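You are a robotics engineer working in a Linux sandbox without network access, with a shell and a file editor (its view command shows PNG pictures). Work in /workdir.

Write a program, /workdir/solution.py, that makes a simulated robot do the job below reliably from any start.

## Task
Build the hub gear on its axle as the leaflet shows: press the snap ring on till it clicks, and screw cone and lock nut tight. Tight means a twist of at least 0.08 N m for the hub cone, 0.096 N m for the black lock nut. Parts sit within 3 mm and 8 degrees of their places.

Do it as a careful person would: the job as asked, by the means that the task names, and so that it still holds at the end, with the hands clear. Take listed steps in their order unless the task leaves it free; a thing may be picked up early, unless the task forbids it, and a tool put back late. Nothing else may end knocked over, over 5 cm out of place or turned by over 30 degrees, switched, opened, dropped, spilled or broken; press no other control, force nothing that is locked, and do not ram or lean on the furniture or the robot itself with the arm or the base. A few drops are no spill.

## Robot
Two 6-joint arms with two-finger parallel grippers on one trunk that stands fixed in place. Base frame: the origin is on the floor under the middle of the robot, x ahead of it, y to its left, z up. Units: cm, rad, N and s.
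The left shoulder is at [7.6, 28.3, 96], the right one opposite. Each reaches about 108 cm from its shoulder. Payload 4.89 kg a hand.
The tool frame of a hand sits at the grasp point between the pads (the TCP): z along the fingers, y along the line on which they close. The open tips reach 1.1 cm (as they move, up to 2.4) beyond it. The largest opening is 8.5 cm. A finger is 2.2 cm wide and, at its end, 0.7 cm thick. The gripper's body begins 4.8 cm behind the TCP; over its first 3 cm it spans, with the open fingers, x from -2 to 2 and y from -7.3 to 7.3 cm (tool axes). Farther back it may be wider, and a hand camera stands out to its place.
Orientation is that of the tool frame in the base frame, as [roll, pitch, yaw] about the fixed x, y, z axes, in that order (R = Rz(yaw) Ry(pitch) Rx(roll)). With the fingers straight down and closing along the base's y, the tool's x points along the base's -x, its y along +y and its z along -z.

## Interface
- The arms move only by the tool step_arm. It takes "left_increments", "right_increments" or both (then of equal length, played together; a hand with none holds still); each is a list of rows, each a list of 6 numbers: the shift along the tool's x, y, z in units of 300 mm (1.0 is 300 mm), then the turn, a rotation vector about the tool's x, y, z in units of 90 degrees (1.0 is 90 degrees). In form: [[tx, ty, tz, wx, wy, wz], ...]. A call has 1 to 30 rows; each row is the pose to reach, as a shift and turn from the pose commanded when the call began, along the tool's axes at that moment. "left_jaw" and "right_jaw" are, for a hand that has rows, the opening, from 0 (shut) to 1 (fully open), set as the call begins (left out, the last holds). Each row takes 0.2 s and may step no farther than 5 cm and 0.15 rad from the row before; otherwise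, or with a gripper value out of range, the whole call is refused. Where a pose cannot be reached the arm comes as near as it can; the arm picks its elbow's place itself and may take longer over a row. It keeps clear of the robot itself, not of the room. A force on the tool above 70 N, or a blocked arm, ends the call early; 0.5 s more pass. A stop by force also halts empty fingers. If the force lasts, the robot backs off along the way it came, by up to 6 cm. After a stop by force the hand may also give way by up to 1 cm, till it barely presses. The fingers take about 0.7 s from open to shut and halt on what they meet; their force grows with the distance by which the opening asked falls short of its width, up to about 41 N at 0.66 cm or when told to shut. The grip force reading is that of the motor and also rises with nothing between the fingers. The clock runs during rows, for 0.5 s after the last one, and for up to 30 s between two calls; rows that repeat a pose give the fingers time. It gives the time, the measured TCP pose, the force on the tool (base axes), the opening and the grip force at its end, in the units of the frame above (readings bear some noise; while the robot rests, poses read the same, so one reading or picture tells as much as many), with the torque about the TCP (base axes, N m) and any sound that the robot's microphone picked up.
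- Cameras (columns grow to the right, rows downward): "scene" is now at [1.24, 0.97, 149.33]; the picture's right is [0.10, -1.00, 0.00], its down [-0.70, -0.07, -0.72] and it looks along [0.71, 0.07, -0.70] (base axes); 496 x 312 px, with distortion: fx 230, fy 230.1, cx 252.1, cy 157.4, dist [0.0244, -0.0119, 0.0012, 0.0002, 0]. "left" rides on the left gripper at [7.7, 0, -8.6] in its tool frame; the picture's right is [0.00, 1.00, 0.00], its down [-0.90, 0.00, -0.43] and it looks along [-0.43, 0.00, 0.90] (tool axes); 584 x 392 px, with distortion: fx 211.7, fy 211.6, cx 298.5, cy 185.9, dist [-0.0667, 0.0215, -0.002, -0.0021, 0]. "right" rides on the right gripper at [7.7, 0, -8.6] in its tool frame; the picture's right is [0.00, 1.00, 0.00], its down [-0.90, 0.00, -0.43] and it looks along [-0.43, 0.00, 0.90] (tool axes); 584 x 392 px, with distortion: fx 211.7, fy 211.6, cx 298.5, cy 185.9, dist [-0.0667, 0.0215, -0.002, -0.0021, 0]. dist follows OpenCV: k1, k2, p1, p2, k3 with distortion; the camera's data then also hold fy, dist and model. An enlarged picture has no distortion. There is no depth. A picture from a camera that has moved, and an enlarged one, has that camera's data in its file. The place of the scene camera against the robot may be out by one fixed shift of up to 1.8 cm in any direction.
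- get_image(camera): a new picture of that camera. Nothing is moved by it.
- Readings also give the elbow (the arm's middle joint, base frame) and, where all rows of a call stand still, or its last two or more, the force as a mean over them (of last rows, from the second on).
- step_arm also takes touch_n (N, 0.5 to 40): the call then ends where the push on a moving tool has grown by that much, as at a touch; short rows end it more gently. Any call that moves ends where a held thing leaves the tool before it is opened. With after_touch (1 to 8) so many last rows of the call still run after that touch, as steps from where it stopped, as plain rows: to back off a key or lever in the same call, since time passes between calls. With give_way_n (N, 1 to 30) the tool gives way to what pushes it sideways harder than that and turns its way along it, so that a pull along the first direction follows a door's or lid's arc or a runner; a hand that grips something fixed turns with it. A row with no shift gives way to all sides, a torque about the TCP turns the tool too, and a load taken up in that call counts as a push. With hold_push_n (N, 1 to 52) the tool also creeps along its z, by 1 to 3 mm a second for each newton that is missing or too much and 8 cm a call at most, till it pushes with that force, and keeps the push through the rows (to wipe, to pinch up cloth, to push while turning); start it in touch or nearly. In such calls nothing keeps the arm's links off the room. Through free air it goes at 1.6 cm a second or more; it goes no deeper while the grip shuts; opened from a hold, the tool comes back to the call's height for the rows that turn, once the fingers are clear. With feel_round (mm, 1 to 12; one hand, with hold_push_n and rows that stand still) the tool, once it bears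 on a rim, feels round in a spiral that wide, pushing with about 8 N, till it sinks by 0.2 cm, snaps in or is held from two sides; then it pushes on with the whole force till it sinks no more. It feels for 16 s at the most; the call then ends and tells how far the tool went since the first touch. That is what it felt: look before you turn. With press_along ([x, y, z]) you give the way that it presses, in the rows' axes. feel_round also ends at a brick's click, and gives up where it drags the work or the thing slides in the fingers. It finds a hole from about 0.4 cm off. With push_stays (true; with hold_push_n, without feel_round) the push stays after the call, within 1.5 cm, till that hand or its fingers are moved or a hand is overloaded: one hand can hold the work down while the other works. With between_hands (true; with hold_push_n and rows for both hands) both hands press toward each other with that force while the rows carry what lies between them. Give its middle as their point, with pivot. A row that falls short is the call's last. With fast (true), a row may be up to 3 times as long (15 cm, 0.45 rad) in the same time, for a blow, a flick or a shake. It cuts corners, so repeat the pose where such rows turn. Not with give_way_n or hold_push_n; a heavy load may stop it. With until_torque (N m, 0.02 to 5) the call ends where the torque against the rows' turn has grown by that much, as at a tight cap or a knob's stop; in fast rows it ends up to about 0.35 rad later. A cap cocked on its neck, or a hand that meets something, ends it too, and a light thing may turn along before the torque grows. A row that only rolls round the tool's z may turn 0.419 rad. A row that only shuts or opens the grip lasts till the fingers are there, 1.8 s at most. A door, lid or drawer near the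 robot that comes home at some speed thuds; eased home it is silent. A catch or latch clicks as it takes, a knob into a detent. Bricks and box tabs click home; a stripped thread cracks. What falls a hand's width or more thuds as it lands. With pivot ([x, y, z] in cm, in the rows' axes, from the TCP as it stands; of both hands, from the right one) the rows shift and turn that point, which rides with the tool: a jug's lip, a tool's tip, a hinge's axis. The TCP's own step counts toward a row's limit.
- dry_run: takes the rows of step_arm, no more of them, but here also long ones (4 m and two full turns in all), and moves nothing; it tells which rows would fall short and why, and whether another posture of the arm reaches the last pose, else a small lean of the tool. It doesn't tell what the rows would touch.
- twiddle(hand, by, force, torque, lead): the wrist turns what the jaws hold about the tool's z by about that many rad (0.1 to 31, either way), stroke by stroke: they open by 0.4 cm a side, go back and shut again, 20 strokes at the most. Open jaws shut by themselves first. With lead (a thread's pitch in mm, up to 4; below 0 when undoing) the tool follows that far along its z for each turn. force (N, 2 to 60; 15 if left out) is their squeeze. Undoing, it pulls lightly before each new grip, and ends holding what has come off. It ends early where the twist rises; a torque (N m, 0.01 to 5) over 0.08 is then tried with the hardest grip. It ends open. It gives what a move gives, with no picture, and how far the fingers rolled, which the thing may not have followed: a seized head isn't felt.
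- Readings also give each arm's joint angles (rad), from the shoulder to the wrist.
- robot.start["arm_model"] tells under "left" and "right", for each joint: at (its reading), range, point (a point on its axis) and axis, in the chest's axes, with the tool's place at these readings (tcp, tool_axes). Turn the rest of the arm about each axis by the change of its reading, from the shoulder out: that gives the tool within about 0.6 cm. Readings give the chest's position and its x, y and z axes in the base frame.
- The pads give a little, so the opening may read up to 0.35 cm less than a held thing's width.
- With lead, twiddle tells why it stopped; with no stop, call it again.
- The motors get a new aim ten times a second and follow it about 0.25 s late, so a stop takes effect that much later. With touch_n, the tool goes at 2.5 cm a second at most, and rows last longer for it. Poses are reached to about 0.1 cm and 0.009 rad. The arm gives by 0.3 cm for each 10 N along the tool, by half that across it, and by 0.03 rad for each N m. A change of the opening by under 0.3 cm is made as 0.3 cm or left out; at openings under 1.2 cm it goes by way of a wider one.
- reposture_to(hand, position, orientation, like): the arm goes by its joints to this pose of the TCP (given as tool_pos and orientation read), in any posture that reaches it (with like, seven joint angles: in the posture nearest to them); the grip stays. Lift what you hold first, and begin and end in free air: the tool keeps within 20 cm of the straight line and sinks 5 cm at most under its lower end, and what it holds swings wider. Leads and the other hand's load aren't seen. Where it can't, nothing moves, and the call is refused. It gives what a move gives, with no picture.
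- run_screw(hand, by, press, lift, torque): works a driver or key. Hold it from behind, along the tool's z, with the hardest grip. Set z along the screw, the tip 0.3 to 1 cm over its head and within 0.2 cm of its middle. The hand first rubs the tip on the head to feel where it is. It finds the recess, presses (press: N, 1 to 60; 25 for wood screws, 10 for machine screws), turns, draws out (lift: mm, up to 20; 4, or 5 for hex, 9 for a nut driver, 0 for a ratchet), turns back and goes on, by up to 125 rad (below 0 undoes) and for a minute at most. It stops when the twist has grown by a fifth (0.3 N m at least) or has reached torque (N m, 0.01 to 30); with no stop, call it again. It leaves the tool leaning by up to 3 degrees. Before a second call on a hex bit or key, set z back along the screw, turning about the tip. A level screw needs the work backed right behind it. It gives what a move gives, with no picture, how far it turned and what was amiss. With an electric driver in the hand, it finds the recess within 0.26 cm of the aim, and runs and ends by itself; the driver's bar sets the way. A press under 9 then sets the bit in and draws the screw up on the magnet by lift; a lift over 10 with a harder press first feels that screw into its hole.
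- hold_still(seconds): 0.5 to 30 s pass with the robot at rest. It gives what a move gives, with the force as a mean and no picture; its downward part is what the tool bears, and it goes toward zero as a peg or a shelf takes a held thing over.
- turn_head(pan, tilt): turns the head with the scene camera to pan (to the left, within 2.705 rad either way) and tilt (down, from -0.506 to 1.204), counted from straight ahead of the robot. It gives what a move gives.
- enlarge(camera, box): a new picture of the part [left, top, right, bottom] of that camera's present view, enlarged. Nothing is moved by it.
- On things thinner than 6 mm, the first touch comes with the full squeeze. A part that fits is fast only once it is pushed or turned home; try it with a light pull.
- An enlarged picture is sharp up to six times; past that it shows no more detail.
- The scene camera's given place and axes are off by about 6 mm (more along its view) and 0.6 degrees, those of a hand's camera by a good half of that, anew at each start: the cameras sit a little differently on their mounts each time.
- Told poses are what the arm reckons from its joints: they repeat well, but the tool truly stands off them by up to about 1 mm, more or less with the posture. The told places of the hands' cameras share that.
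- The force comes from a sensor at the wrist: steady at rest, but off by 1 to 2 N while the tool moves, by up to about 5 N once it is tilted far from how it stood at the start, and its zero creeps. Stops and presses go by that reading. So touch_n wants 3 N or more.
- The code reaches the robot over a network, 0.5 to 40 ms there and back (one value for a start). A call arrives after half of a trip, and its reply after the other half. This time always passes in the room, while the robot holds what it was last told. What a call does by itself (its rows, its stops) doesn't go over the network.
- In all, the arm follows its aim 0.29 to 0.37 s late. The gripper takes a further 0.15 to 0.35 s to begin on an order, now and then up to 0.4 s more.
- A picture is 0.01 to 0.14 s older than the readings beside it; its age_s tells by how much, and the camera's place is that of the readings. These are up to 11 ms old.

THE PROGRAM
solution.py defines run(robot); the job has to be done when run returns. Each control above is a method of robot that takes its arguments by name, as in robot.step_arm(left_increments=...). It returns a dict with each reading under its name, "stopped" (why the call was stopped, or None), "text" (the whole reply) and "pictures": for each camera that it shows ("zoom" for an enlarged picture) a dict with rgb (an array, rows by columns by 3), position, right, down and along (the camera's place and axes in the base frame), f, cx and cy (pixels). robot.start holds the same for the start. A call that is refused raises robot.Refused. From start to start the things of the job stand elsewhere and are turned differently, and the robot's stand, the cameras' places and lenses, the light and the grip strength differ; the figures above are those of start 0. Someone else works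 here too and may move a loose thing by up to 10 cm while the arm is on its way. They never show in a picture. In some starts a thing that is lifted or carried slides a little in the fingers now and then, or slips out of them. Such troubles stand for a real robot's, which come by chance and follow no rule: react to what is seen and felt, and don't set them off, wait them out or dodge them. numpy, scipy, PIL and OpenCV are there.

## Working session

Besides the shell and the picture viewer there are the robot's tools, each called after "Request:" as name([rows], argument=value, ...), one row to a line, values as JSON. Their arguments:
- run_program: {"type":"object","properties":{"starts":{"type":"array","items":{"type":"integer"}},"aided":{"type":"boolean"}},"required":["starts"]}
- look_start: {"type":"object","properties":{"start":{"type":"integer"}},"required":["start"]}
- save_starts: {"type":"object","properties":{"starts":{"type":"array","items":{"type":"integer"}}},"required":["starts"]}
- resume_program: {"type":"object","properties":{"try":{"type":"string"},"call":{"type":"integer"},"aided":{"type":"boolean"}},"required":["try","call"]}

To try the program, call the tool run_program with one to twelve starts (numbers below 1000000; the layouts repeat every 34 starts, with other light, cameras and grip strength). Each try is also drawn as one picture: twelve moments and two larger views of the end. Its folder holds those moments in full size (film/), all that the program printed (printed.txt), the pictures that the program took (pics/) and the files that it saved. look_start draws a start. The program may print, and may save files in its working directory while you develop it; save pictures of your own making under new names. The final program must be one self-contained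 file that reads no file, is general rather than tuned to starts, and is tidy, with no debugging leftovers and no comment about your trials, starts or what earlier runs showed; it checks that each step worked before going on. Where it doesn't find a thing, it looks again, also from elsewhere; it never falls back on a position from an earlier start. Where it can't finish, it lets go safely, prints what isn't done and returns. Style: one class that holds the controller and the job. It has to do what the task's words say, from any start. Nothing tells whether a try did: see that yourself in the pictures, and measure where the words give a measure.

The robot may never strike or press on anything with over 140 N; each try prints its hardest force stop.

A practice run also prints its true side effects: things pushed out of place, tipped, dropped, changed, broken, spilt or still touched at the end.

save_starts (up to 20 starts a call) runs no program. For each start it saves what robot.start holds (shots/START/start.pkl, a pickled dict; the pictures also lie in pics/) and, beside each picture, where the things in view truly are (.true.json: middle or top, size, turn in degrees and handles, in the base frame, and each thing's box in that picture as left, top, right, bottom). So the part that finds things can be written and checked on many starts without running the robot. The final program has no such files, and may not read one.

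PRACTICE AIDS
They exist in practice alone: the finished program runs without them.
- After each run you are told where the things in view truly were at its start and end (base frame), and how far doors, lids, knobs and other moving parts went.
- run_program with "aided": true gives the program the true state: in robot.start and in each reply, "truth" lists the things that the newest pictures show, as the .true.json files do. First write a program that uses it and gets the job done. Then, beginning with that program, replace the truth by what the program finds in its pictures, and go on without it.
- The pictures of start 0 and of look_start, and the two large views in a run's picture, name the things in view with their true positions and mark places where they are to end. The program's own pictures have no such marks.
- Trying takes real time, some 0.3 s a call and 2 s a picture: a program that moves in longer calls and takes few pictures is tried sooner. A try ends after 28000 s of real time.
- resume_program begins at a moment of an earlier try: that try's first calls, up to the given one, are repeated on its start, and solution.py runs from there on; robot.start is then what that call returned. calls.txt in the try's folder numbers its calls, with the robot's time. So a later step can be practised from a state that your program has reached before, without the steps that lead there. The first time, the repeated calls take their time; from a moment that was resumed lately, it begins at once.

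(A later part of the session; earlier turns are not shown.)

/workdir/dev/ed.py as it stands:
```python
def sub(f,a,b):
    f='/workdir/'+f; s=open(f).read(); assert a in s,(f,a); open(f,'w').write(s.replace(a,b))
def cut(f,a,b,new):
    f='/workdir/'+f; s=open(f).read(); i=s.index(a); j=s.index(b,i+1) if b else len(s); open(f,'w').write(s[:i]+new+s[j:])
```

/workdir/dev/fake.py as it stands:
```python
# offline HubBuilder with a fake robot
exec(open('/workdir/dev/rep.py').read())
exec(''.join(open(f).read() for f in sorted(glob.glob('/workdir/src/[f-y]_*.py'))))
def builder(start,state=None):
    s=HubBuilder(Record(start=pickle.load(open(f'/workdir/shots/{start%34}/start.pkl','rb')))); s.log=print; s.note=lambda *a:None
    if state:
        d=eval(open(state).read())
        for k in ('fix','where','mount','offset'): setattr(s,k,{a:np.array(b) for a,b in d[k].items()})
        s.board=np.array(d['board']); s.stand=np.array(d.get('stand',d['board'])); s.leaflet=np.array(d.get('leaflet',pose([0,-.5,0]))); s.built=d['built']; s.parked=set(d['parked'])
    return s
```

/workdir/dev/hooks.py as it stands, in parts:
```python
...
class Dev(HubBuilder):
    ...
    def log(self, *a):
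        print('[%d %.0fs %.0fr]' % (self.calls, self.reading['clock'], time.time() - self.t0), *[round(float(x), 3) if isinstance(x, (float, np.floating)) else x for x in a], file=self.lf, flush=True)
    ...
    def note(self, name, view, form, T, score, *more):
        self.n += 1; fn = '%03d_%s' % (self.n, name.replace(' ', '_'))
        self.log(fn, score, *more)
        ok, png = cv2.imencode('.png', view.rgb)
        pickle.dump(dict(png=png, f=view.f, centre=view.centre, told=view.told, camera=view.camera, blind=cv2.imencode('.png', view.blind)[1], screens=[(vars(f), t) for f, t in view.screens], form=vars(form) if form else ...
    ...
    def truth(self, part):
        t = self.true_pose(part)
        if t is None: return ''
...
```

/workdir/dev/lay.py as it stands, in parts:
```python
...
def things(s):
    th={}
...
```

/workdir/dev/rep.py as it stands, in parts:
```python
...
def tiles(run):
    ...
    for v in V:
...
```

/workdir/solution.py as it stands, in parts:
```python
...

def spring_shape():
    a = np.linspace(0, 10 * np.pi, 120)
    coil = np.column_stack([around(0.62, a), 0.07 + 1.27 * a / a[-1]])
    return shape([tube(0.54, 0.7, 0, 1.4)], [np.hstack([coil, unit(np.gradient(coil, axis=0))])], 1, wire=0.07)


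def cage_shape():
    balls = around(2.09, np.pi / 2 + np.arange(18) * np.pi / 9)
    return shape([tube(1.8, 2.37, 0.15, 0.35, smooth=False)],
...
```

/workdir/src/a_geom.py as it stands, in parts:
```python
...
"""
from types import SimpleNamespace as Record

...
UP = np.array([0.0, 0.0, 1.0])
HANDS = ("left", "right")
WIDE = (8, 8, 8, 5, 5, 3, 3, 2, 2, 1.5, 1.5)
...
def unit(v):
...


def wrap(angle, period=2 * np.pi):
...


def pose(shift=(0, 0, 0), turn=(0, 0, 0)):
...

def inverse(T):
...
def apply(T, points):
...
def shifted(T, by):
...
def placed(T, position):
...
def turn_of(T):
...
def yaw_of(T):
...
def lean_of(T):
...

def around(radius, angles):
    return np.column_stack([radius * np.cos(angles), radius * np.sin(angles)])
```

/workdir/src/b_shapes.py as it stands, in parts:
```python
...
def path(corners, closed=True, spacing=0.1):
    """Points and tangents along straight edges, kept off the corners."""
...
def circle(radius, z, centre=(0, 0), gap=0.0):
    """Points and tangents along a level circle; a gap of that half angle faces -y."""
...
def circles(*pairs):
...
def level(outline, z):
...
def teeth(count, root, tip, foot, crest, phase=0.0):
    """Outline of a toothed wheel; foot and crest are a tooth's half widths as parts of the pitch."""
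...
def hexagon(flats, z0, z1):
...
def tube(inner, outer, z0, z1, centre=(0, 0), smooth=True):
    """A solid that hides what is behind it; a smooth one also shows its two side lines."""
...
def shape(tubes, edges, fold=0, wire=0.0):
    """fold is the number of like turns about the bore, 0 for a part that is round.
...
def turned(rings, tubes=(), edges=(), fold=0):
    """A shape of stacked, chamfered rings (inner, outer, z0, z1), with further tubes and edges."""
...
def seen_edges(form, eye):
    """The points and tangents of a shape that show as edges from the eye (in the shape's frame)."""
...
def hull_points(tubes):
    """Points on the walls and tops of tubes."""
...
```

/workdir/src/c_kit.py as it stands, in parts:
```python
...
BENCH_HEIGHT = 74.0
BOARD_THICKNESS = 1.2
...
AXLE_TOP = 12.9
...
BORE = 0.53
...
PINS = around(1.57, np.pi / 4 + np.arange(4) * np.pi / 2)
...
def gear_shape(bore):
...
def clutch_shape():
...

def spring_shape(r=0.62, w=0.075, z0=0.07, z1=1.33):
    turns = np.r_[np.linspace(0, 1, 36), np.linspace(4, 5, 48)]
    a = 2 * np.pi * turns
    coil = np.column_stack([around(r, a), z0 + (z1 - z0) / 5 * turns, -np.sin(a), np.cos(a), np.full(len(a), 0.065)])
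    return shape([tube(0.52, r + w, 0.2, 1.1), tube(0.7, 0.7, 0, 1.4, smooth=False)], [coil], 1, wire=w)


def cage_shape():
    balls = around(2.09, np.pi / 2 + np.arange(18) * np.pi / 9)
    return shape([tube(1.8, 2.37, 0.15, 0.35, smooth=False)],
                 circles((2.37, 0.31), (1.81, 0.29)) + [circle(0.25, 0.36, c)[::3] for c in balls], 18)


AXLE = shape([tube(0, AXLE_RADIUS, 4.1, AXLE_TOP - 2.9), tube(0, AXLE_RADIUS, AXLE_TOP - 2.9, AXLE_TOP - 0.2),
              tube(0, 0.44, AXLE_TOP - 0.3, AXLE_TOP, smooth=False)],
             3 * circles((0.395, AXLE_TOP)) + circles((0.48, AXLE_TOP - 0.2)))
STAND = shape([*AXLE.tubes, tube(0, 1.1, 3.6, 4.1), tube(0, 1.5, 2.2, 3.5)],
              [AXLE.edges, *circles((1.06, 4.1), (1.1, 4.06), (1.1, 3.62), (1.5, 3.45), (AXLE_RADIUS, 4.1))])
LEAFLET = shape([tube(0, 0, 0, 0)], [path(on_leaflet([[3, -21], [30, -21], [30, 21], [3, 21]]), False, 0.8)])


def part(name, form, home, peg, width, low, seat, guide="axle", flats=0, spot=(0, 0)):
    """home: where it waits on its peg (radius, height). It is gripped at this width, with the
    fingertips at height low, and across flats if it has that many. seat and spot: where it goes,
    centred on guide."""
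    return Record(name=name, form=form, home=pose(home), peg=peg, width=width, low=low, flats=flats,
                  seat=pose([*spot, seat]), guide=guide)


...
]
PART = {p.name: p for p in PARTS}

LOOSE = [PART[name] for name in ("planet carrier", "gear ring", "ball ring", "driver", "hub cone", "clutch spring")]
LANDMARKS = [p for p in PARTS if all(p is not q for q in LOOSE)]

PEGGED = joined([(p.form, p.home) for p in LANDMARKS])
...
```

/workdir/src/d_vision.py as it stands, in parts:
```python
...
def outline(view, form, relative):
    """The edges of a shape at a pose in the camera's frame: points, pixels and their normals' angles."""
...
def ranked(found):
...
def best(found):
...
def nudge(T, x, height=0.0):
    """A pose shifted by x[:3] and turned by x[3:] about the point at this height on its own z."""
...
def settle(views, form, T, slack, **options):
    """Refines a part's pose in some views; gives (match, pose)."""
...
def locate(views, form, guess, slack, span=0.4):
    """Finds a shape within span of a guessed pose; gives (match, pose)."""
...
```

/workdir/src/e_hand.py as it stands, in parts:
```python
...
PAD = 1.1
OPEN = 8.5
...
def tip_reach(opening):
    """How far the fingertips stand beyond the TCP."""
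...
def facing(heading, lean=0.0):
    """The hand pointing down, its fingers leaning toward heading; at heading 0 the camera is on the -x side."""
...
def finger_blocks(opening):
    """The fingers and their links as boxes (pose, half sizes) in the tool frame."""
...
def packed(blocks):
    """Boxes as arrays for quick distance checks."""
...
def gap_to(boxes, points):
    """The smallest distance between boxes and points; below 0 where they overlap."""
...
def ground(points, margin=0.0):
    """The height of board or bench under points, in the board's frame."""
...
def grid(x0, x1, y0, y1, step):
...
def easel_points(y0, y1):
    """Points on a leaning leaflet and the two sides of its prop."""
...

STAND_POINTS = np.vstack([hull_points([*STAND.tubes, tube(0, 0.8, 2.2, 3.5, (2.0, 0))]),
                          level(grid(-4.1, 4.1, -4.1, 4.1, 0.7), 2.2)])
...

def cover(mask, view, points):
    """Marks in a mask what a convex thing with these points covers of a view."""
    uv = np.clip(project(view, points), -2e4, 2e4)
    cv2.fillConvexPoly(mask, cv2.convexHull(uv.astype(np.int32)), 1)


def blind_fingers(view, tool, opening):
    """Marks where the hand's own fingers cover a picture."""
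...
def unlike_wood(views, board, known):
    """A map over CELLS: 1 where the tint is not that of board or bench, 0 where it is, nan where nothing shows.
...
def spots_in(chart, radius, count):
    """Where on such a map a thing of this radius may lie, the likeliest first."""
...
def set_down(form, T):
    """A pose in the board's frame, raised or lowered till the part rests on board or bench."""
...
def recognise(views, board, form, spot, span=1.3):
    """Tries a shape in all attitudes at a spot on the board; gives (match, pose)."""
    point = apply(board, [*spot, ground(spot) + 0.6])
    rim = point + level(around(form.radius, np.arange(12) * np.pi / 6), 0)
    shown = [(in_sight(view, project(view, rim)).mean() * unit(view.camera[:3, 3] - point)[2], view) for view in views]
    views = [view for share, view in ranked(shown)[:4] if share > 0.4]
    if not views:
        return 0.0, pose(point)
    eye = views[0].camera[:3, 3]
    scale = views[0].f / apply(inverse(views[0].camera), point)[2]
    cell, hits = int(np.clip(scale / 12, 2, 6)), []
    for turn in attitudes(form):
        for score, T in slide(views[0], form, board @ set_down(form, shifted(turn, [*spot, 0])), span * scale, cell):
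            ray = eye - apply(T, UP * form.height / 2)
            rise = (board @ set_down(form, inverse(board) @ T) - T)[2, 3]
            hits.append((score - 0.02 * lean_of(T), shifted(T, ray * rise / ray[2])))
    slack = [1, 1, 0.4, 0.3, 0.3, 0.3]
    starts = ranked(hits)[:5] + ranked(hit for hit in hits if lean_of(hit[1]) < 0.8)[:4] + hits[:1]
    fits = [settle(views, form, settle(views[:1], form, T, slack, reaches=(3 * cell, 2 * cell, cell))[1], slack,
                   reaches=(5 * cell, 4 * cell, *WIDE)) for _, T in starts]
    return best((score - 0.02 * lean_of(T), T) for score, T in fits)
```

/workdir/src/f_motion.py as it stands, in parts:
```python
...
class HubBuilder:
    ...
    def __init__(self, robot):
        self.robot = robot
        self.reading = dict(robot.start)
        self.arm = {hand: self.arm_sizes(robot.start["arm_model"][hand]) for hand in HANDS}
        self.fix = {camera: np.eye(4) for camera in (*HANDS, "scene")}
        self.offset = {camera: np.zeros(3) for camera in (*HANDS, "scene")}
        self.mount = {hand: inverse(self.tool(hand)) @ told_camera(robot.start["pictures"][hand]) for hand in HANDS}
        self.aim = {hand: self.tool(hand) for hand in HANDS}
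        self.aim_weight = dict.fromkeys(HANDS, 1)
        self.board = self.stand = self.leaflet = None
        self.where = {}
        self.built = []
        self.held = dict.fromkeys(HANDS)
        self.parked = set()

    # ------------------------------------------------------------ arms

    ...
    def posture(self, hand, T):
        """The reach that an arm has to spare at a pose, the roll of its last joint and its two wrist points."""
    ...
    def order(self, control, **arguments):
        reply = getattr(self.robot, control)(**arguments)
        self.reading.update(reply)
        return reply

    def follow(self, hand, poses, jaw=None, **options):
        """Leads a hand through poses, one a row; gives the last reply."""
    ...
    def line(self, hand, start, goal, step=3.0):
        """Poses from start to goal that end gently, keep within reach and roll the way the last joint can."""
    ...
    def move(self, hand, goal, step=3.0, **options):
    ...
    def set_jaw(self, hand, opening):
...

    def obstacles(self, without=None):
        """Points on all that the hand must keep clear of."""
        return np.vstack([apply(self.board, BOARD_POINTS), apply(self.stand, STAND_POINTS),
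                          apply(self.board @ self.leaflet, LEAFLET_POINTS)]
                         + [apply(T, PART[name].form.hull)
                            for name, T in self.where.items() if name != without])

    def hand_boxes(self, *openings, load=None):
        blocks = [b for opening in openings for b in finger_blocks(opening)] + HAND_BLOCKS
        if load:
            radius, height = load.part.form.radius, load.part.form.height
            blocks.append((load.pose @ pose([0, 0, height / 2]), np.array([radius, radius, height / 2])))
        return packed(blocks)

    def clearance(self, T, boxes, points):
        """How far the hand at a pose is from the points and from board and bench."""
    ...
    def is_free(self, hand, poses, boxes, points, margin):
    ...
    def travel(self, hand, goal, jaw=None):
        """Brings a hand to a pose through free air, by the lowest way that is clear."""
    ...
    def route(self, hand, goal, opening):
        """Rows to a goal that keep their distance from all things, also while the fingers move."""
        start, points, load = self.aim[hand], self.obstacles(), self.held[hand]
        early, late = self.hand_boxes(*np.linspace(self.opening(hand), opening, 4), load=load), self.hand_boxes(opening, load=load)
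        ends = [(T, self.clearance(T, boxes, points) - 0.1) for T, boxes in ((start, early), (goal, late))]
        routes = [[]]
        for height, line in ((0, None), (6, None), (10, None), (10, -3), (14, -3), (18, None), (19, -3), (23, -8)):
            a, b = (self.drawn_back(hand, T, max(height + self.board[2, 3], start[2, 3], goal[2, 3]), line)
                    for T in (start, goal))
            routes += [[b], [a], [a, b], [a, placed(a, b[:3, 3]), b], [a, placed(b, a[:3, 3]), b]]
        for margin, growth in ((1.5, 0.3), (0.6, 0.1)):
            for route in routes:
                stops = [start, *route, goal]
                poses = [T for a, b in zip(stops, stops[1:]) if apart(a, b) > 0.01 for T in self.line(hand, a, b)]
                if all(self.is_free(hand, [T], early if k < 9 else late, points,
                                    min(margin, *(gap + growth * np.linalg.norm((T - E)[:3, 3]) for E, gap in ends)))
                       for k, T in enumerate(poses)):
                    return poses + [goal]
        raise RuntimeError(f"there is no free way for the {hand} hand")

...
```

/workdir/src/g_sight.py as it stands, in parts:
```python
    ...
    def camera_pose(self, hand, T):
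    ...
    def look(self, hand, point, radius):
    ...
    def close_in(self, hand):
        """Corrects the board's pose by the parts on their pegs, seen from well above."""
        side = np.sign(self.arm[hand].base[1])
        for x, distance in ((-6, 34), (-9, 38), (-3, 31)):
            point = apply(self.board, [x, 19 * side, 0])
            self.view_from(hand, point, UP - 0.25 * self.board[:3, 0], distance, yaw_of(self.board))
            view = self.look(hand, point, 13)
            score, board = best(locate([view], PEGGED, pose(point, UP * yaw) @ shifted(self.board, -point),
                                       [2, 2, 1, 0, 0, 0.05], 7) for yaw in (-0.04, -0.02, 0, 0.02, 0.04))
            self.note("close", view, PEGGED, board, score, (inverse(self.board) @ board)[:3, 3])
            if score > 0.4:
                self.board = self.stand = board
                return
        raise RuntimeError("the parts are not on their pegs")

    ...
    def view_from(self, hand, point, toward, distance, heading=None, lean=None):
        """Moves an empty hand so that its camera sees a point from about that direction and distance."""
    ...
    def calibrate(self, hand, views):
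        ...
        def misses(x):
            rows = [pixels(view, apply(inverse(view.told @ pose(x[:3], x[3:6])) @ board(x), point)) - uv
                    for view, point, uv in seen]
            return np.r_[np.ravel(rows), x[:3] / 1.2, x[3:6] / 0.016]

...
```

```bash
cd /workdir && cp src/h_job.py dev/h_job_old.py && python3 - <<'E'
exec(open('dev/ed.py').read())
sub('src/a_geom.py','from types import','from itertools import combinations, product\nfrom types import')
sub('src/a_geom.py','def around(','''def upright(T):
    return pose(T[:3, 3], UP * yaw_of(T))


def around(''')
cut('src/c_kit.py','def spring_shape','def cage_shape','''def spring_shape():
    turns = np.r_[np.linspace(0, 1, 36), np.linspace(4.5, 5.5, 48)]
    a = 2 * np.pi * turns
    ends = np.column_stack([around(0.64, a), 0.05 + 0.24 * turns, -np.sin(a), np.cos(a), np.full(len(a), 0.06)])
    return shape([tube(0.54, 0.71, 0.25, 1.05), tube(0.7, 0.7, 0, 1.4, smooth=False)], [ends], 1, wire=0.07)


''')
cut('src/c_kit.py','def part(name','PART = {','''def part(name, form, home, peg, width, low, seat, guide="axle", catch=0.0, flats=0, spot=(0, 0), reversible=False):
    """A part waits at home on its peg (radius, height). It is gripped at this width, with the fingertips
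    at height low, and across flats if it has that many. It goes to height seat over spot, lined up by
    its guide; from catch above the seat on, it has to pass other parts."""
    return Record(name=name, form=form, home=pose(home), peg=peg, width=width, low=low, flats=flats,
                  seat=pose([*spot, seat]), guide=guide, catch=catch, reversible=reversible)


PARTS = [
    part("planet carrier",
         turned([(BORE, 2.0, 0, 0.75), (BORE, 2.85, 0.75, 1.05)], [tube(0, 0.25, 1.05, 2.72, c) for c in PINS],
                [circle(r, z, c) for c in PINS for r, z in ((0.17, 2.75), (0.25, 2.67), (0.25, 1.05))], 4),
         (3.5, 10.8, 0), (0.47, 1.0), 5.7, 0.45, 4.2),
    part("sun gear", gear_shape(BORE), (4.2, 17.1, 0.4), (0.65, 1.1), 1.52, 0.35, 5.27, reversible=True),
    *[part(f"planet gear {k + 1}", gear_shape(0.28), (-10.21, 8.12 + 5 * k, 0.4), (0.5, 1.1), 1.52, 0.5, 5.27,
           "planet carrier", 1.68, spot=PINS[k], reversible=True) for k in range(4)],
    part("carrier plate",
         turned([(BORE, 2.225, 0, 0.3), (BORE, 0.85, 0.3, 0.9)], edges=2 * [circle(0.3, 0.3, c) for c in PINS], fold=4),
         (-3.815, 10.1, 0.8), (1.3, 1.45), 4.4, -0.25, 6.28, "planet carrier", 0.67),
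    part("gear ring", turned([(2.42, 2.85, 0, 2.2)]),
         (2.82, 26.11, 0), (2.3, 1.0), 5.7, 0.9, 5.27, "carrier plate", 1.0),
    part("clutch", clutch_shape(), (-3.21, 17.41, 0.6), (0.7, 1.25), 3.0, 0.05, 7.19, flats=4),
    part("clutch spring", spring_shape(), (-4.9, 23.35, 0.2), (0.65, 1.2), 1.42, 0.5, 8.1, reversible=True),
    part("spring collar", turned([(BORE, 0.8, 0, 0.4)]), (-7.5, 28.42, 0.8), (0.7, 1.1), 1.56, -0.1, 9.5,
         reversible=True),
    part("ball ring", turned([(1.7, 2.36, 0, 0.4), (1.7, 2.9, 0.4, 0.82), (2.4, 2.9, 0.82, 1.35)]),
         (3.17, -10.41, 0), (1.65, 0.9), 5.8, 0.55, 7.12, "gear ring", 0.38),
    part("ball cage", cage_shape(), (3.45, -19.21, 0.8), (2.05, 1.2), 4.7, -0.1, 7.98, "ball ring", 0.4,
         reversible=True),
    part("driver",
         shape([tube(0.9, 1.7, 0, 0.4), tube(0.9, 2.5, 0.4, 0.7), tube(0.9, 1.7, 0.7, 1.87),
                tube(1.14, 1.69, 1.87, 2.25, smooth=False)],
               circles((2.5, 0.67), (2.5, 0.42), (1.7, 2.15), (1.6, 2.25), (1.16, 2.25), (0.9, 1.87), (1.7, 0.72),
                       (1.69, 0.02), (0.92, 0.04))),
         (3.16, -27.57, 0), (0.85, 0.9), 3.4, 1.05, 8.1, catch=1.8),
    part("hub sprocket",
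         turned([(1.74, 2.2, 0.3, 0.9)], [tube(1.74, 3.45, 0, 0.3, smooth=False)],
                [path(level(teeth(16, 2.905, 3.61, 0.36, 0.05), 0.29), spacing=0.2)], 16),
         (-7.03, -11.59, 0.5), (2.2, 1.15), 4.4, 0.42, 8.82, "driver", 1.53),
    part("snap ring",
         shape([tube(1.73, 2.24, 0, 0.4)],
               [circle(r, z, gap=0.16) for r, z in ((2.24, 0.4), (1.73, 0.4), (2.24, 0.0))], 1),
         (-5.23, -20.89, 0.8), (2.0, 1.15), 4.48, 0.05, 9.85, "driver", 0.5, reversible=True),
    part("hub cone",
         shape([tube(0.5, 0.95, 0, 0.42, smooth=False), tube(0.5, 1.25, 0.42, 0.6),
                tube(0.5, 0.8, 0.6, 1.4, smooth=False)],
               [hexagon(1.59, 0.6, 1.38), *circles((1.21, 0.6), (1.25, 0.56), (1.24, 0.45), *2 * [(0.535, 1.39)])], 6),
         (-4.33, -28.6, 0.2), (0.7, 1.2), 1.6, 0.72, 9.95, flats=6),
    part("lock washer", turned([(BORE, 1.0, 0, 0.2)]), (-11.45, -22.89, 0.9), (0.75, 1.1), 1.98, -0.15, 11.35,
         reversible=True),
    part("lock nut",
         shape([tube(0.47, 0.8, 0, 0.8, smooth=False)], [hexagon(1.6, 0.02, 0.78), circle(0.54, 0.79)], 6),
         (-10.45, -28.58, 0.5), (0.7, 1.2), 1.6, 0.15, 11.55, flats=6, reversible=True),
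]
''')
sub('src/c_kit.py','LANDMARKS = [p for p in PARTS if all(p is not q for q in LOOSE)]','LANDMARKS = [p for p in PARTS if p.name not in LOOSE]')
sub('src/c_kit.py','LOOSE = [PART[name] for name in ("planet carrier", "gear ring", "ball ring", "driver", "hub cone", "clutch spring")]','LOOSE = ("planet carrier", "gear ring", "ball ring", "driver", "hub cone", "clutch spring")')
cut('src/e_hand.py','STAND_POINTS =','def cover','''PEG_POINTS = hull_points([tube(0, p.peg[0], 0, p.peg[1], p.home[:2, 3]) for p in PARTS])
FOOT_POINTS = np.vstack([hull_points([tube(0, 1.5, 2.2, 3.5), tube(0, 1.1, 3.5, 4.2), tube(0, 0.8, 2.2, 3.5, (2, 0))]),
                         *(level(grid(-4.1, 4.1, -4.1, 4.1, 0.7), z) for z in (0, 1.1, 2.2))])
LEAFLET_POINTS = easel_points(-21.6, 21.6)
OTHER_LEAFLET_POINTS = easel_points(-66.0, -36.5)
OTHER_KIT_POINTS = np.vstack([level(grid(-12, 6, -60, -39.5, 1.5), z) for z in (0, 2.5)])


''')
sub('src/e_hand.py','''    return best((score - 0.02 * lean_of(T), T) for score, T in fits)
''','''    score, T = best((score - 0.02 * lean_of(T), T) for score, T in fits)
    standing = best(settle(views, form, board @ set_down(form, inverse(board) @ upright(start)), [1, 1, 0.1, 0, 0, 0.3],
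                           reaches=(4 * cell, *WIDE)) for start in (T, hits[0][1]))
    return standing if standing[0] > score - 0.04 - form.wire else (score, T)
''')
cut('src/c_kit.py','STAND = shape','LEAFLET = shape','')
cut('src/f_motion.py','    def obstacles','    def hand_boxes','''    def things(self, without=None):
        """The points of each thing whose place is known."""
        return [apply(self.stand, FOOT_POINTS), apply(self.stand, AXLE.hull),
                apply(self.board @ self.leaflet, LEAFLET_POINTS), apply(self.board, OTHER_LEAFLET_POINTS),
                apply(self.board, OTHER_KIT_POINTS),
                *(apply(T, PART[name].form.hull) for name, T in self.where.items() if name != without)]

    def obstacles(self, without=None, near=None):
        """Points on all that a hand must keep clear of, everywhere or while it works near a pose."""
        points = np.vstack([apply(self.board, PEG_POINTS), *self.things(without)])
        return points if near is None else points[np.hypot(*(points - near[:3, 3])[:, :2].T) < 30]

''')
sub('src/f_motion.py','''        self.reading.update(reply)
''','''        self.reading.update(reply)
        self.sounds += reply.get("heard", "")
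''')
sub('src/f_motion.py','''        self.parked = set()
''','''        self.parked = set()
        self.sounds = ""
''')
sub('src/f_motion.py','''        early, late = self.hand_boxes(*np.linspace(self.opening(hand), opening, 4), load=load), self.hand_boxes(opening, load=load)
''','''        early = self.hand_boxes(*np.linspace(self.opening(hand), opening, 4), load=load)
        late = self.hand_boxes(opening, load=load)
''')
cut('src/g_sight.py','''            score, board = best(locate([view], PEGGED''','''            self.note("close"''','''            score, board = 0, self.board
            for span in (7, 2):
                score, board = best(locate([view], PEGGED, pose(point, UP * yaw) @ shifted(board, -point),
                                           [2, 2, 1, 0, 0, 0.05], span) for yaw in np.linspace(-0.06, 0.06, 7))
''')
sub('src/g_sight.py','x[:3] / 1.2, x[3:6] / 0.016]','x[:3] / 1.2, x[3:6] / 0.016,\n                         (board(x)[2, 3] - BENCH_HEIGHT - BOARD_THICKNESS) / 0.15]')
open('src/g_sight.py','a').write('''
    # ------------------------------------------------------------ finding parts

    def nearest_hand(self, point):
        return min(HANDS, key=lambda hand: np.linalg.norm(point - self.arm[hand].base) + 5 * (hand in self.parked))

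    def take_stock(self, views):
        """Notes where the parts lie; those that have left their pegs are told apart, the large ones first."""
        self.where = {p.name: self.board @ p.home for p in LANDMARKS}
        for names in (LOOSE[:4], LOOSE[4:]):
            chart = unlike_wood(views, self.board, self.things())
            options = [[recognise(views, self.board, form, spot) for spot in spots_in(chart, form.radius, 5)]
                       + [(0.3, None)] for form in (PART[name].form for name in names)]
            choices = [choice for choice in product(*options)
                       if all(np.linalg.norm((a - b)[:2, 3]) > 1.7
                              for a, b in combinations([T for _, T in choice if T is not None], 2))]
            choice = max(choices, key=lambda pairs: sum(score for score, _ in pairs))
            self.where.update({name: T for name, (_, T) in zip(names, choice) if T is not None})
            for name, (score, T) in zip(names, choice): self.log("stock", name, score, T is not None and ((inverse(self.board) @ T)[:3, 3], np.degrees(lean_of(T))))

    def views_of(self, spots, directions, distance, radius):
        """Views of spots on the board from directions, both in its frame, as far as the arms can get them."""
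        views = []
        for spot, direction in product(spots, directions):
            point = apply(self.board, [*spot, ground(spot) + 0.6])
            hand = self.nearest_hand(point)
            try:
                self.view_from(hand, point, self.board[:3, :3] @ direction, distance)
            except RuntimeError:
                continue
            views.append(self.look(hand, point, radius))
        return views

    def likely_spots(self, part, last):
        """Where to look for a part: where it was last seen, then round there, then all over the bench."""
        centre = apply(inverse(self.board) @ last, UP * part.form.height / 2)[:2]
        yield centre
        for spots in (centre + grid(-9, 9, -7, 7, 15), grid(-11, 9, -33, 29, 13)):
            spots = sorted(np.clip(spots, [-12, -36], [11, 30]), key=lambda spot: spot[1])
            views = self.views_of(spots, [UP], 27, 9)
            found = spots_in(unlike_wood(views, self.board, self.things()), part.form.radius, 6)
            for score, spot in ranked((recognise(views, self.board, part.form, spot)[0], spot) for spot in found)[:3]:
                self.log("candidate", spot, score)
                if score > 0.25:
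                    yield spot

    def find(self, part):
        """Looks closely at a part that lies on the bench, and searches for it if it is not where it was."""
        for spot in self.likely_spots(part, self.where.pop(part.name, self.board @ part.home)):
            directions = [[0.2, 0, 1], [-0.35, 0.5, 1], [-0.35, -0.5, 1]]
            views = self.views_of([spot], directions, 17, part.form.radius + 1.4)
            for view in views:
                view.screens = [(PART[name].form, T) for name, T in self.where.items()
                                if np.linalg.norm((inverse(self.board) @ T)[:2, 3] - spot) < 6]
            score, T = recognise(views, self.board, part.form, spot)
            for view in views: self.note("find " + part.name, view, part.form, T, score, (inverse(self.board) @ T)[:3, 3], np.degrees(lean_of(T)))
            if score > 0.4:
                self.where[part.name] = T
                return
        raise RuntimeError(f"the {part.name} is not to be found")

''')
E
cat > src/h_job.py <<'E'
    # ------------------------------------------------------------ planning a grip

    def seat_poses(self, part):
        """The poses in which a part may end."""
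        base = self.stand
        if part.guide == "planet carrier" or part.name == "clutch":
            carrier = self.where["planet carrier"]
            base = pose([*carrier[:2, 3], self.stand[2, 3]], UP * yaw_of(carrier))
        count = part.form.fold if part.form.fold > 1 or part.name == "snap ring" else 16
        return [base @ part.seat @ pose(turn=UP * 2 * np.pi * k / count) for k in range(count)]

    def over_axle(self, T, gap):
        """A part's pose raised till its underside is that far over the axle's end."""
        return shifted(T, UP * (self.stand[2, 3] + AXLE_TOP + gap - T[2, 3]))

    def on_stand(self, T):
        x, y, z = apply(inverse(self.stand), T[:3, 3])
        return np.hypot(x, y) < 3.5 and z > 3

    def way_out(self, T, tool):
        """The shift that lifts a part clear, as nearly upward as the pads' faces allow."""
        height = self.over_axle(T, 1.5)[2, 3] - T[2, 3] if self.on_stand(T) else 3.5
        return unit(UP - tool[2, 1] * tool[:3, 1]) * height

    def let_go_height(self, tool_at_seat, boxes, points):
        """How far above its seat a part must be let go for the hand to stay clear."""
        lowest = np.inf
        for rise in (9, 7, 5.5, 4.5, 3.5, 3, 2.5, 2.1, 1.8, 1.5, 1.3, 1.1, 0.9, 0.7, 0.55, 0.4, 0.3, 0.2, 0.1, 0):
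            if self.clearance(shifted(tool_at_seat, UP * rise), boxes, points) < 0.07:
                break
            lowest = rise
        return lowest

    def plan(self, part):
        """The best hand, grip and seat for a part, or None."""
        lying = self.where[part.name]
        poses = [lying, lying @ pose(UP * part.form.height, [0, np.pi, 0])][:1 + part.reversible]
        there, at_stand = self.obstacles(part.name, lying), self.obstacles(part.name, self.stand)
        wide, narrow = self.hand_boxes(part.width + 0.9, part.width + 0.3), self.hand_boxes(part.width + 0.4)
        chosen, lowest = None, np.inf
        for (cost, grip), T, hand in product(grips(part), [T for T in poses if T[2, 2] > -0.7], HANDS):
            if cost >= lowest:
                break
            take = T @ grip
            approach = [shifted(take, share * self.way_out(T, take)) for share in (0, 0.15, 0.4, 1)]
            spare = self.spare(hand, take, approach[-1])
            cost += 0.15 * abs(self.posture(hand, take).roll) + 0.3 * (hand in self.parked) + 3 * (1 + take[2, 2])
            if spare < 0.5 or cost >= lowest or take[2, 2] > -0.3 or abs(take[2, 1]) > 0.6:
                continue
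            gap = self.clearance(take, wide, there)
            cost += 5 * max(0.25 - gap, 0)
            if gap < -0.03 or cost >= lowest or not self.is_free(hand, approach, wide, there, min(gap, 0.1) - 0.02):
                continue
            for seat in self.seat_poses(part):
                put = seat @ grip
                least = min(spare, self.spare(hand, put, self.over_axle(seat, 1.6) @ grip))
                total = cost + 0.15 * abs(self.posture(hand, put).roll) + 0.6 * max(2.0 - least, 0)
                if least > 0.5 and total < lowest:
                    drop = self.let_go_height(put, narrow, at_stand)
                    total += drop * (0.5 if part.guide == "axle" else 1.5)
                    if drop < 2.6 and total < lowest:
                        chosen, lowest = Record(hand=hand, lying=T, grip=grip, seat=seat, drop=drop, gap=gap, spare=least, cost=total), total
        return chosen

    # ------------------------------------------------------------ taking and fitting a part

    def take(self, part, plan):
        """Picks a part up, after a last look at it."""
        hand, form, T = plan.hand, part.form, plan.lying
        out = self.way_out(T, T @ plan.grip)
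        self.travel(hand, shifted(T @ plan.grip, out), jaw=min(part.width + 2.5, OPEN))
        view = self.look(hand, apply(T, UP * form.height / 2), form.radius + 0.6)
        view.screens = self.stack() if self.on_stand(T) else []
        score, T = locate([view], form, T, [0.3, 0.3, 0, 0, 0, 0.05 * bool(form.fold)])
        self.note("pre " + part.name, view, form, T, score, (T - plan.lying)[:3, 3])
        if score < 0.35:
            raise RuntimeError(f"the {part.name} is not where it was")
        self.where[part.name], take = T, T @ plan.grip
        self.move(hand, shifted(take, 0.75 * out), jaw=part.width + 0.9)
        self.move(hand, take, step=0.5, touch_n=6)
        self.log("down", (inverse(take) @ self.tool(hand))[:3, 3], self.force(hand))
        if np.linalg.norm((self.tool(hand) - take)[:3, 3]) > 0.3:
            raise RuntimeError(f"something is in the way of the {part.name}")
        self.set_jaw(hand, 0)
        self.log("grip", self.opening(hand), self.reading[f"{hand}_grip_force"], self.force(hand))
        if abs(self.opening(hand) - part.width) > 0.3:
            raise RuntimeError(f"the {part.name} is not gripped as meant")
        self.held[hand] = Record(part=part, pose=inverse(self.tool(hand)) @ self.where.pop(part.name))
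        self.move(hand, shifted(take, out), step=0.8)
        self.see_held(hand)

    def stack(self, without=None):
        """The shapes and poses of the axle and what is on it."""
        return [(AXLE, self.stand)] * (without != "axle") + [(PART[name].form, self.where[name])
                                                             for name in self.built if name != without]

    def holds(self, hand):
        return bool(self.held[hand]) and self.opening(hand) > 0.7 * self.held[hand].part.width

    def see_held(self, hand):
        """Sees how a part sits between the pads, where it may have slid and tipped."""
        load = self.held[hand]
        if not self.holds(hand):
            raise RuntimeError(f"the {load.part.name} slipped out of the fingers")
        form, tool = load.part.form, self.tool(hand)
        view = self.look(hand, apply(tool @ load.pose, UP * form.height / 2), form.radius + 0.5)
        view.camera = facing(0) @ inverse(tool) @ view.camera
        guess, slack = facing(0) @ load.pose, [0.3, 0.3, 0.2, 0.03, 0.1, 0.1 * bool(form.fold)]
        score, T = locate([view], form, guess, [0.3, 0.3, 0.02, 0.01, 0.01, slack[5]], 0.25)
        self.log("tight", score, (T - guess)[:3, 3])
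        score, T = settle([view], form, T, slack)
        slid = best(locate([view], form, nudge(guess, [0, 0, z, 0, tip, 0], form.height / 2), slack, 0.6)
                    for z, tip in product((-0.3, 0, 0.3), (-0.3, -0.15, 0, 0.15, 0.3)))
        if slid[0] > score + 0.1 + form.wire:
            score, T = slid
        self.note("held " + load.part.name, view, form, T, score, (T - guess)[:3, 3], np.degrees(turn_of(T @ inverse(guess))), self.truth(load.part))
        if score < 0.3:
            raise RuntimeError(f"the {load.part.name} sits badly in the fingers")
        load.pose = inverse(facing(0)) @ T

    def see_guide(self, hand, seat):
        """Looks past a held part at what it is to go onto; gives the seat, corrected."""
        load = self.held[hand]
        guide = load.part.guide
        form, T = (AXLE, self.stand) if guide == "axle" else (PART[guide].form, self.where[guide])
        middle = apply(T, UP * (form.height - 1.0))
        above = self.over_axle(seat, 1.6) @ inverse(load.pose)
        points, boxes = self.obstacles(near=seat), self.hand_boxes(self.opening(hand), load=load)
        choices = []
        for distance in (0, 1.5, 3, 4.5, 6):
            for offset in around(distance, np.arange(12 if distance else 1) * np.pi / 6):
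                goal = shifted(above, [*offset, 0])
                if self.spare(hand, goal) < 0.3 or not self.is_free(hand, [goal], boxes, points, 0.5):
                    continue
                camera = self.camera_pose(hand, goal)
                trial = Record(f=100.0, centre=np.array([130.0, 85.0]), size=np.array([260, 170]), camera=camera,
                               blind=np.zeros((170, 260), np.uint8), screens=[(load.part.form, goal @ load.pose)])
                blind_fingers(trial, goal, self.opening(hand))
                relative = inverse(camera) @ T
                share = len(outline(trial, form, relative)[0]) / len(seen_edges(form, inverse(relative)[:3, 3]))
                slant = np.arccos(unit(camera[:3, 3] - middle)[2])
                choices.append((4 * share - abs(slant - 0.3) - 0.03 * distance, goal))
        if not choices:
            raise RuntimeError(f"the {load.part.name} cannot be brought over the axle in this grip")
        self.travel(hand, best(choices)[1])
        self.see_held(hand)
        view = self.look(hand, middle, max(form.radius + 0.6, 1.8))
        view.screens = self.stack(guide) + [(load.part.form, self.tool(hand) @ load.pose)]
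        yaws = (0, -0.15, 0.15) if form.fold else (0,)
        score, found = best(locate([view], form, T @ pose(turn=UP * yaw), [0.2, 0.2, 0.03, 0, 0, 0.1 * bool(form.fold)])
                            for yaw in yaws)
        self.note("guide " + guide, view, form, found, score, (found - T)[:3, 3], np.degrees(yaw_of(inverse(T) @ found)))
        if score < 0.3:
            raise RuntimeError(f"the {guide} is not where it was")
        found[2, 3] = T[2, 3]
        if guide == "axle":
            self.stand = found
        else:
            self.where[guide] = found
        if guide == "planet carrier":
            return found @ inverse(T) @ seat
        return placed(seat, [*found[:2, 3], seat[2, 3]])

    def rise(self, hand, seat):
        """How far a held part is above its seat."""
        return (self.tool(hand) @ self.held[hand].pose - seat)[2, 3]

    def sink(self, hand, seat, start, end, ledges, **options):
        """Lowers a held part between two heights over its seat, slowly where it may catch."""
        heights = [start]
        while heights[-1] > end:
            nearest = min(abs(heights[-1] - ledge - 0.1) for ledge in (*ledges, end))
            heights.append(max(heights[-1] - (0.15 if nearest < 0.45 else 0.45), end))
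        rows = [shifted(seat, UP * height) @ inverse(self.held[hand].pose) for height in heights]
        return self.follow(hand, self.line(hand, self.aim[hand], rows[0], 0.5) + rows, **options)

    def fit_on(self, hand, seat):
        """Lowers a held part as far as the fingers can follow it; gives its seat."""
        part = self.held[hand].part
        top = AXLE_TOP - part.seat[2, 3]
        ledges = [top] * (part.form.tubes[0, 0] < 0.6 and not part.seat[:2, 3].any()) + [part.catch] * bool(part.catch)
        for attempt, offset in enumerate([(0, 0), (0, 0), (0, 0), (0.13, 0), (-0.13, 0), (0, 0), (0, 0.13), (0, -0.13)]):
            if attempt in (0, 2, 5):
                seat = self.see_guide(hand, seat)
                self.move(hand, self.over_axle(seat, 1.2) @ inverse(self.held[hand].pose))
            drop = self.let_go_height(seat @ inverse(self.held[hand].pose), self.hand_boxes(part.width + 0.4),
                                      self.obstacles(near=seat)) + 0.04
            if drop > 3:
                break
            aim = shifted(seat, [*offset, 0])
            self.sink(hand, aim, self.rise(hand, seat), drop, ledges, touch_n=6)
            self.log("  sunk", self.rise(hand, seat), drop, ledges, (self.tool(hand) @ self.held[hand].pose - aim)[:2, 3], self.force(hand), self.truth(part))
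            before = np.inf
            while drop + 0.15 < self.rise(hand, seat) < before - 0.2:
                before = self.rise(hand, seat)
                self.sink(hand, aim, before, drop, [*ledges, before], touch_n=10, give_way_n=3)
                self.log("  pushed", self.rise(hand, seat), (self.tool(hand) @ self.held[hand].pose - aim)[:2, 3], self.force(hand), self.truth(part))
            if not self.holds(hand):
                raise RuntimeError(f"the {part.name} slipped out of the fingers")
            if self.rise(hand, seat) < max(drop + 0.2, min(ledges) - 0.4):
                return seat
            self.note("stuck", self.look(hand, (self.tool(hand) @ self.held[hand].pose)[:3, 3], 3), part.form, self.tool(hand) @ self.held[hand].pose, 0)
            lift = top + 1.6 - self.rise(hand, seat) if attempt in (1, 4, 7) else 0.6
            self.move(hand, shifted(self.aim[hand], UP * lift), step=0.8)
        raise RuntimeError(f"the {part.name} does not go on")

    def let_go(self, hand, lift):
        """Opens the fingers a little and draws them straight up."""
        self.set_jaw(hand, self.opening(hand) + 0.45)
        self.held[hand] = None
        self.move(hand, shifted(self.aim[hand], UP * lift), step=1.2)

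    def way_off_axle(self, hand):
        return max(self.stand[2, 3] + AXLE_TOP + 4.0 - self.aim[hand][2, 3], 0.5)

    def see_seated(self, hand, part, seat):
        """Looks from two sides at a part on the axle; gives its pose, or None."""
        form, middle = part.form, apply(seat, UP * part.form.height)
        side, views = np.arctan2(*(self.camera_pose(hand, self.aim[hand])[:2, 3] - middle[:2])[::-1]), []
        side = np.pi + np.clip(wrap(side - np.pi), -1.0, 1.0)
        for x, y in (around(0.3, [side + 0.5])[0], around(0.75, [side - 0.5])[0]):
            self.view_from(hand, middle, [x, y, 1], 15)
            views.append(self.look(hand, middle, form.radius + 1.0))
            views[-1].screens = self.stack(part.name)
        score, T = locate(views, form, seat, [0.2, 0.2, 0.1, 0, 0, 0.2 * bool(form.fold)])
        turns = np.arange(3) * 2 * np.pi / 3 / form.fold if form.fold else [0]
        other = best(locate(views, form, seat @ pose(UP * z, UP * turn), [0.3, 0.3, 0.4, 0.15, 0.15, 0.2])
                     for z, turn in product((0, 0.3, 0.6, 1.0, 1.6), turns))
        if other[0] > score + 0.1 + form.wire:
            score, T = other
        for view in views: self.note("after " + part.name, view, form, T, score, (T - seat)[:3, 3], np.degrees(turn_of(inverse(seat) @ T)), self.truth(part))
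        return T if score > 0.3 else None

    def mount_part(self, part, search):
        """Takes a part from where it lies to its seat and checks it there."""
        if search:
            self.find(part)
        plan = self.plan(part)
        if not plan:
            raise RuntimeError(f"the {part.name} cannot be gripped where it lies")
        self.log('PLAN', part.name, plan.hand, plan.cost, 'lean', 180 - np.degrees(lean_of(plan.grip)), 'drop', plan.drop, 'gap', plan.gap, 'spare', plan.spare)
        self.take(part, plan)
        seat = self.fit_on(plan.hand, plan.seat)
        self.let_go(plan.hand, self.way_off_axle(plan.hand))
        self.where[part.name] = seat
        T = self.see_seated(plan.hand, part, seat)
        if T is None:
            raise RuntimeError(f"the {part.name} is not on the axle")
        self.where[part.name] = T
        miss = (T - seat)[:3, 3]
        if np.hypot(*miss[:2]) > 0.3 or miss[2] > (1.1 if part.flats == 6 else 0.28) or lean_of(T) > 0.12:
            raise RuntimeError(f"the {part.name} does not sit right")
        return plan.hand

    # ------------------------------------------------------------ snap ring and threads

    def press_snap_ring(self, hand):
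        """Presses on the ring with both fingertips till it is heard to snap."""
        part = PART["snap ring"]
        ring, opening = self.where[part.name], 3.6
        top, points, boxes = apply(ring, UP * part.form.height), self.obstacles(near=ring), self.hand_boxes(opening)
        choices = []
        for lean, heading in product(np.radians([0, 2, 4, 7, 10, 14, 19, 25]), np.radians(np.arange(-90, 91, 15))):
            for T in (facing(heading, -lean) @ pose([PAD * min(lean / 0.06, 1), 0, -tip_reach(opening)]),):
                T = shifted(T, top)
                if self.spare(hand, T, shifted(T, UP * 4)) > 0.5 and self.is_free(hand, [shifted(T, UP)], boxes, points, 0.1):
                    choices.append((-lean - 0.01 * abs(self.posture(hand, T).roll), T))
        if not choices:
            raise RuntimeError("the snap ring is out of reach")
        T = best(choices)[1]
        self.travel(hand, shifted(T, UP * 4), jaw=opening)
        self.move(hand, shifted(T, UP * 0.5))
        self.move(hand, shifted(T, UP * -0.3), step=0.2, touch_n=6)
        self.log("touch", (self.tool(hand) - T)[:3, 3], self.force(hand), self.sounds)
        for force in (36, 52):
            if "snap" not in self.sounds:
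                self.follow(hand, [self.aim[hand]] * 4, hold_push_n=force, press_along=(-UP @ T[:3, :3]).tolist())
                self.log("press", force, (self.tool(hand) - T)[:3, 3], self.force(hand), self.opening(hand), self.sounds)
        self.move(hand, shifted(T, UP * 4), jaw=opening + 0.6)
        if "snap" not in self.sounds:
            raise RuntimeError("the snap ring did not click")

    def turning_range(self, part, T):
        """The hand and grip that can turn a nut farthest in one stroke, and the first and last yaw of that stroke."""
        points, boxes = self.obstacles(part.name, T), self.hand_boxes(part.width + 0.9)
        yaws, choices = np.radians(np.arange(0, -720, -10)), []
        for hand, degrees in product(HANDS, (0, -2, -4, -7, -10, -14, -19, -25)):
            grip = next(grips_leaning(part, np.radians(degrees)))[1]
            tools = [pose(T[:3, 3], UP * yaw) @ grip for yaw in yaws[:36]]
            good = [self.spare(hand, tool, shifted(tool, UP * 2.5)) > 0.3
                    and self.is_free(hand, [shifted(tool, UP * 0.3)], boxes, points, 0.05) for tool in tools]
            run = 0
            for k, yaw in enumerate(yaws):
                run = run + 1 if good[k % 36] else 0
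                if run > 8:
                    choices.append((min(run, 24) + 2 * degrees - (hand in self.parked) + 0.01 * run,
                                    (hand, grip, yaws[k - run + 1], yaw)))
        if not choices:
            raise RuntimeError(f"the {part.name} cannot be turned from here")
        return best(choices)[1]
E
cat >> src/e_hand.py <<'E'


# ---------------------------------------------------------------- grips

def grips_leaning(part, lean):
    """Ways to hold a part across its y with the fingers leaning: (cost, pose of the tool in the part's frame)."""
    fingers, corner = packed(finger_blocks(part.width + 0.2)), np.sign(lean) * PAD
    usual = corner * min(abs(lean) / 0.7, 0.7)
    offsets = ((0, usual), (0.3, usual - 0.35), (0.5, usual + 0.35), (3, -0.3 * corner))
    for (extra, offset), higher in product(offsets, (0, 0.12, 0.25, 0.5)):
        grip = pose(UP * (part.low + higher)) @ facing(0, lean) @ pose([-offset, 0, -tip_reach(part.width)])
        if (abs(offset) < 0.85 and (not higher or part.low + higher < part.shoulder - 0.3)
                and gap_to(fingers, apply(inverse(grip), part.form.hull)) > 0.02):
            yield extra + 3 * abs(lean) + 12 * max(lean - 0.15, 0) + 3 * higher, grip


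def grips(part):
    """All ways to hold a part, the best first."""
    count = part.flats or 24
    leans = np.radians([0, 5, -5, 10, -10, 16, -16, 23, -23, 30, -30, 37, -37, 45, -45, -55])
    return sorted(((cost, pose(turn=UP * 2 * np.pi * k / count) @ grip) for lean in leans
                   for cost, grip in grips_leaning(part, lean) for k in range(count)), key=lambda way: way[0])
E
python3 - <<'E'
exec(open('dev/ed.py').read())
sub('src/c_kit.py','''    return Record(name=name, form=form, home=pose(home), peg=peg, width=width, low=low, flats=flats,
''','''    shoulder = max(z1 for _, outer, _, z1, x, y, _ in form.tubes if outer + np.hypot(x, y) > width / 2 - 0.1)
    return Record(name=name, form=form, home=pose(home), peg=peg, width=width, low=low, shoulder=shoulder, flats=flats,
''')
E
cat > dev/t.py <<'E'
exec(open('/workdir/dev/fake.py').read())
print(facing(0,.3)[:3,2], facing(0,.3)[:3,0])
for run in sys.argv[1:]:
    k=int(run.split('start')[1]); V,st=tiles(run); s=builder(k,glob.glob(run+'/state*')[0]); t0=time.time(); s.log=lambda *a:print(k,*a) if 'cone' in a[1] or 'spring' in a[1] else 0
    s.take_stock(V); print('%.0fs'%(time.time()-t0)); st['where']={n:T.tolist() for n,T in s.where.items()}; open(f'data/state{k}.txt','w').write(repr(st))
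E
cat > dev/plans.py <<'E'
exec(open('/workdir/dev/fake.py').read())
for k in map(int,sys.argv[1:]):
    s=builder(k,f'data/state{k}.txt'); o=[]; t0=time.time()
    for p in PARTS:
        pl=s.plan(p); o.append('%s:'%p.name.split()[-1][:4]+('NONE' if not pl else '%s%.0f/d%.1f%s'%(pl.hand[0],180-np.degrees(lean_of(pl.grip)),pl.drop,'/g%.2f'%pl.gap if pl.gap<.15 else '')))
        s.where[p.name]=pl.seat if pl else s.seat_poses(p)[0]; s.built.append(p.name)
        if p.flats==6: h,g,a,b=s.turning_range(p,shifted(s.where[p.name],UP*.5)); o.append('[%s%.0f %.0f]'%(h[0],180-np.degrees(lean_of(g)),np.degrees(a-b)))
    print(k,' '.join(o),'%.0fs'%(time.time()-t0))
E
export OMP_NUM_THREADS=1; (python3 dev/t.py runs/013_start[0-4]; python3 dev/plans.py 0 1 2 3 4) > /tmp/a 2>&1 & (python3 dev/t.py runs/013_start[6-9]; python3 dev/plans.py 6 7 8 9) > /tmp/b 2>&1; wait; cat /tmp/a /tmp/b
```

```text
[ 0.296  0.    -0.955] [-0.955  0.    -0.296]
0 stock hub cone 0.7615008739445545 (array([-14.425, -13.601,  -0.95 ]), np.float64(25.97175762167829))
0 stock clutch spring 0.781021897810219 (array([-15.822,  25.719,  -1.158]), np.float64(0.0))
19s
1 stock hub cone 0.8197845249755142 (array([ -0.14 , -25.899,  -0.027]), np.float64(0.0))
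1 stock clutch spring 0.7099236641221374 (array([-8.123,  1.916,  0.088]), np.float64(0.0))
19s
2 stock hub cone 0.8708551483420593 (array([ -7.144, -32.294,  -0.031]), np.float64(0.0))
2 stock clutch spring 0.7495395948434622 (array([-0.673, 21.109,  0.026]), np.float64(8.537736462515939e-07))
18s
3 stock hub cone 0.7590361445783133 (array([  1.862, -25.187,  -0.063]), np.float64(0.0))
3 stock clutch spring 0.7520661157024794 (array([-11.41 ,   2.904,   0.054]), np.float64(0.0))
18s
4 stock hub cone 0.8112244897959183 (array([-11.53 ,  -1.792,  -0.042]), np.float64(0.0))
4 stock clutch spring 0.7927350427350427 (array([-13.089,  26.324,   0.05 ]), np.float64(0.0))
16s
Traceback (most recent call last):
  File "/workdir/dev/plans.py", line 7, in <module>
    if p.flats==6: h,g,a,b=s.turning_range(p,shifted(s.where[p.name],UP*.5)); o.append('[%s%.0f %.0f]'%(h[0],180-np.degrees(lean_of(g)),np.degrees(a-b)))
                           ~~~~~~~~~~~~~~~^^^^^^^^^^^^^^^^^^^^^^^^^^^^^^^^^^
  File "<string>", line 715, in turning_range
RuntimeError: the hub cone cannot be turned from here
[ 0.296  0.    -0.955] [-0.955  0.    -0.296]
6 stock hub cone 0.6966193486394531 (array([-14.427, -30.808,  -0.882]), np.float64(25.62892065581516))
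6 stock clutch spring 0.42460634280024273 (array([ 7.873, 26.812, -0.627]), np.float64(67.12374949923809))
19s
7 stock hub cone 0.7640449438202247 (array([-11.152, -33.703,  -1.3  ]), np.float64(0.0))
7 stock clutch spring 0.8198529411764706 (array([-14.635,  18.418,  -1.187]), np.float64(8.537736462515939e-07))
18s
8 stock hub cone 0.44776334902944276 (array([ -2.292, -32.439,  -0.313]), np.float64(70.32872028463227))
8 stock clutch spring 0.7142857142857143 (array([ 1.666, 22.893,  0.058]), np.float64(1.4787793334710982e-06))
13s
9 stock hub cone 0.8336330935251799 (array([-10.342, -18.481,  -0.007]), np.float64(0.0))
9 stock clutch spring 0.6797066014669927 (array([-5.339, 32.506, -1.117]), np.float64(0.0))
19s
Traceback (most recent call last):
  File "/workdir/dev/plans.py", line 7, in <module>
    if p.flats==6: h,g,a,b=s.turning_range(p,shifted(s.where[p.name],UP*.5)); o.append('[%s%.0f %.0f]'%(h[0],180-np.degrees(lean_of(g)),np.degrees(a-b)))
                           ~~~~~~~~~~~~~~~^^^^^^^^^^^^^^^^^^^^^^^^^^^^^^^^^^
  File "<string>", line 715, in turning_range
RuntimeError: the hub cone cannot be turned from here
```

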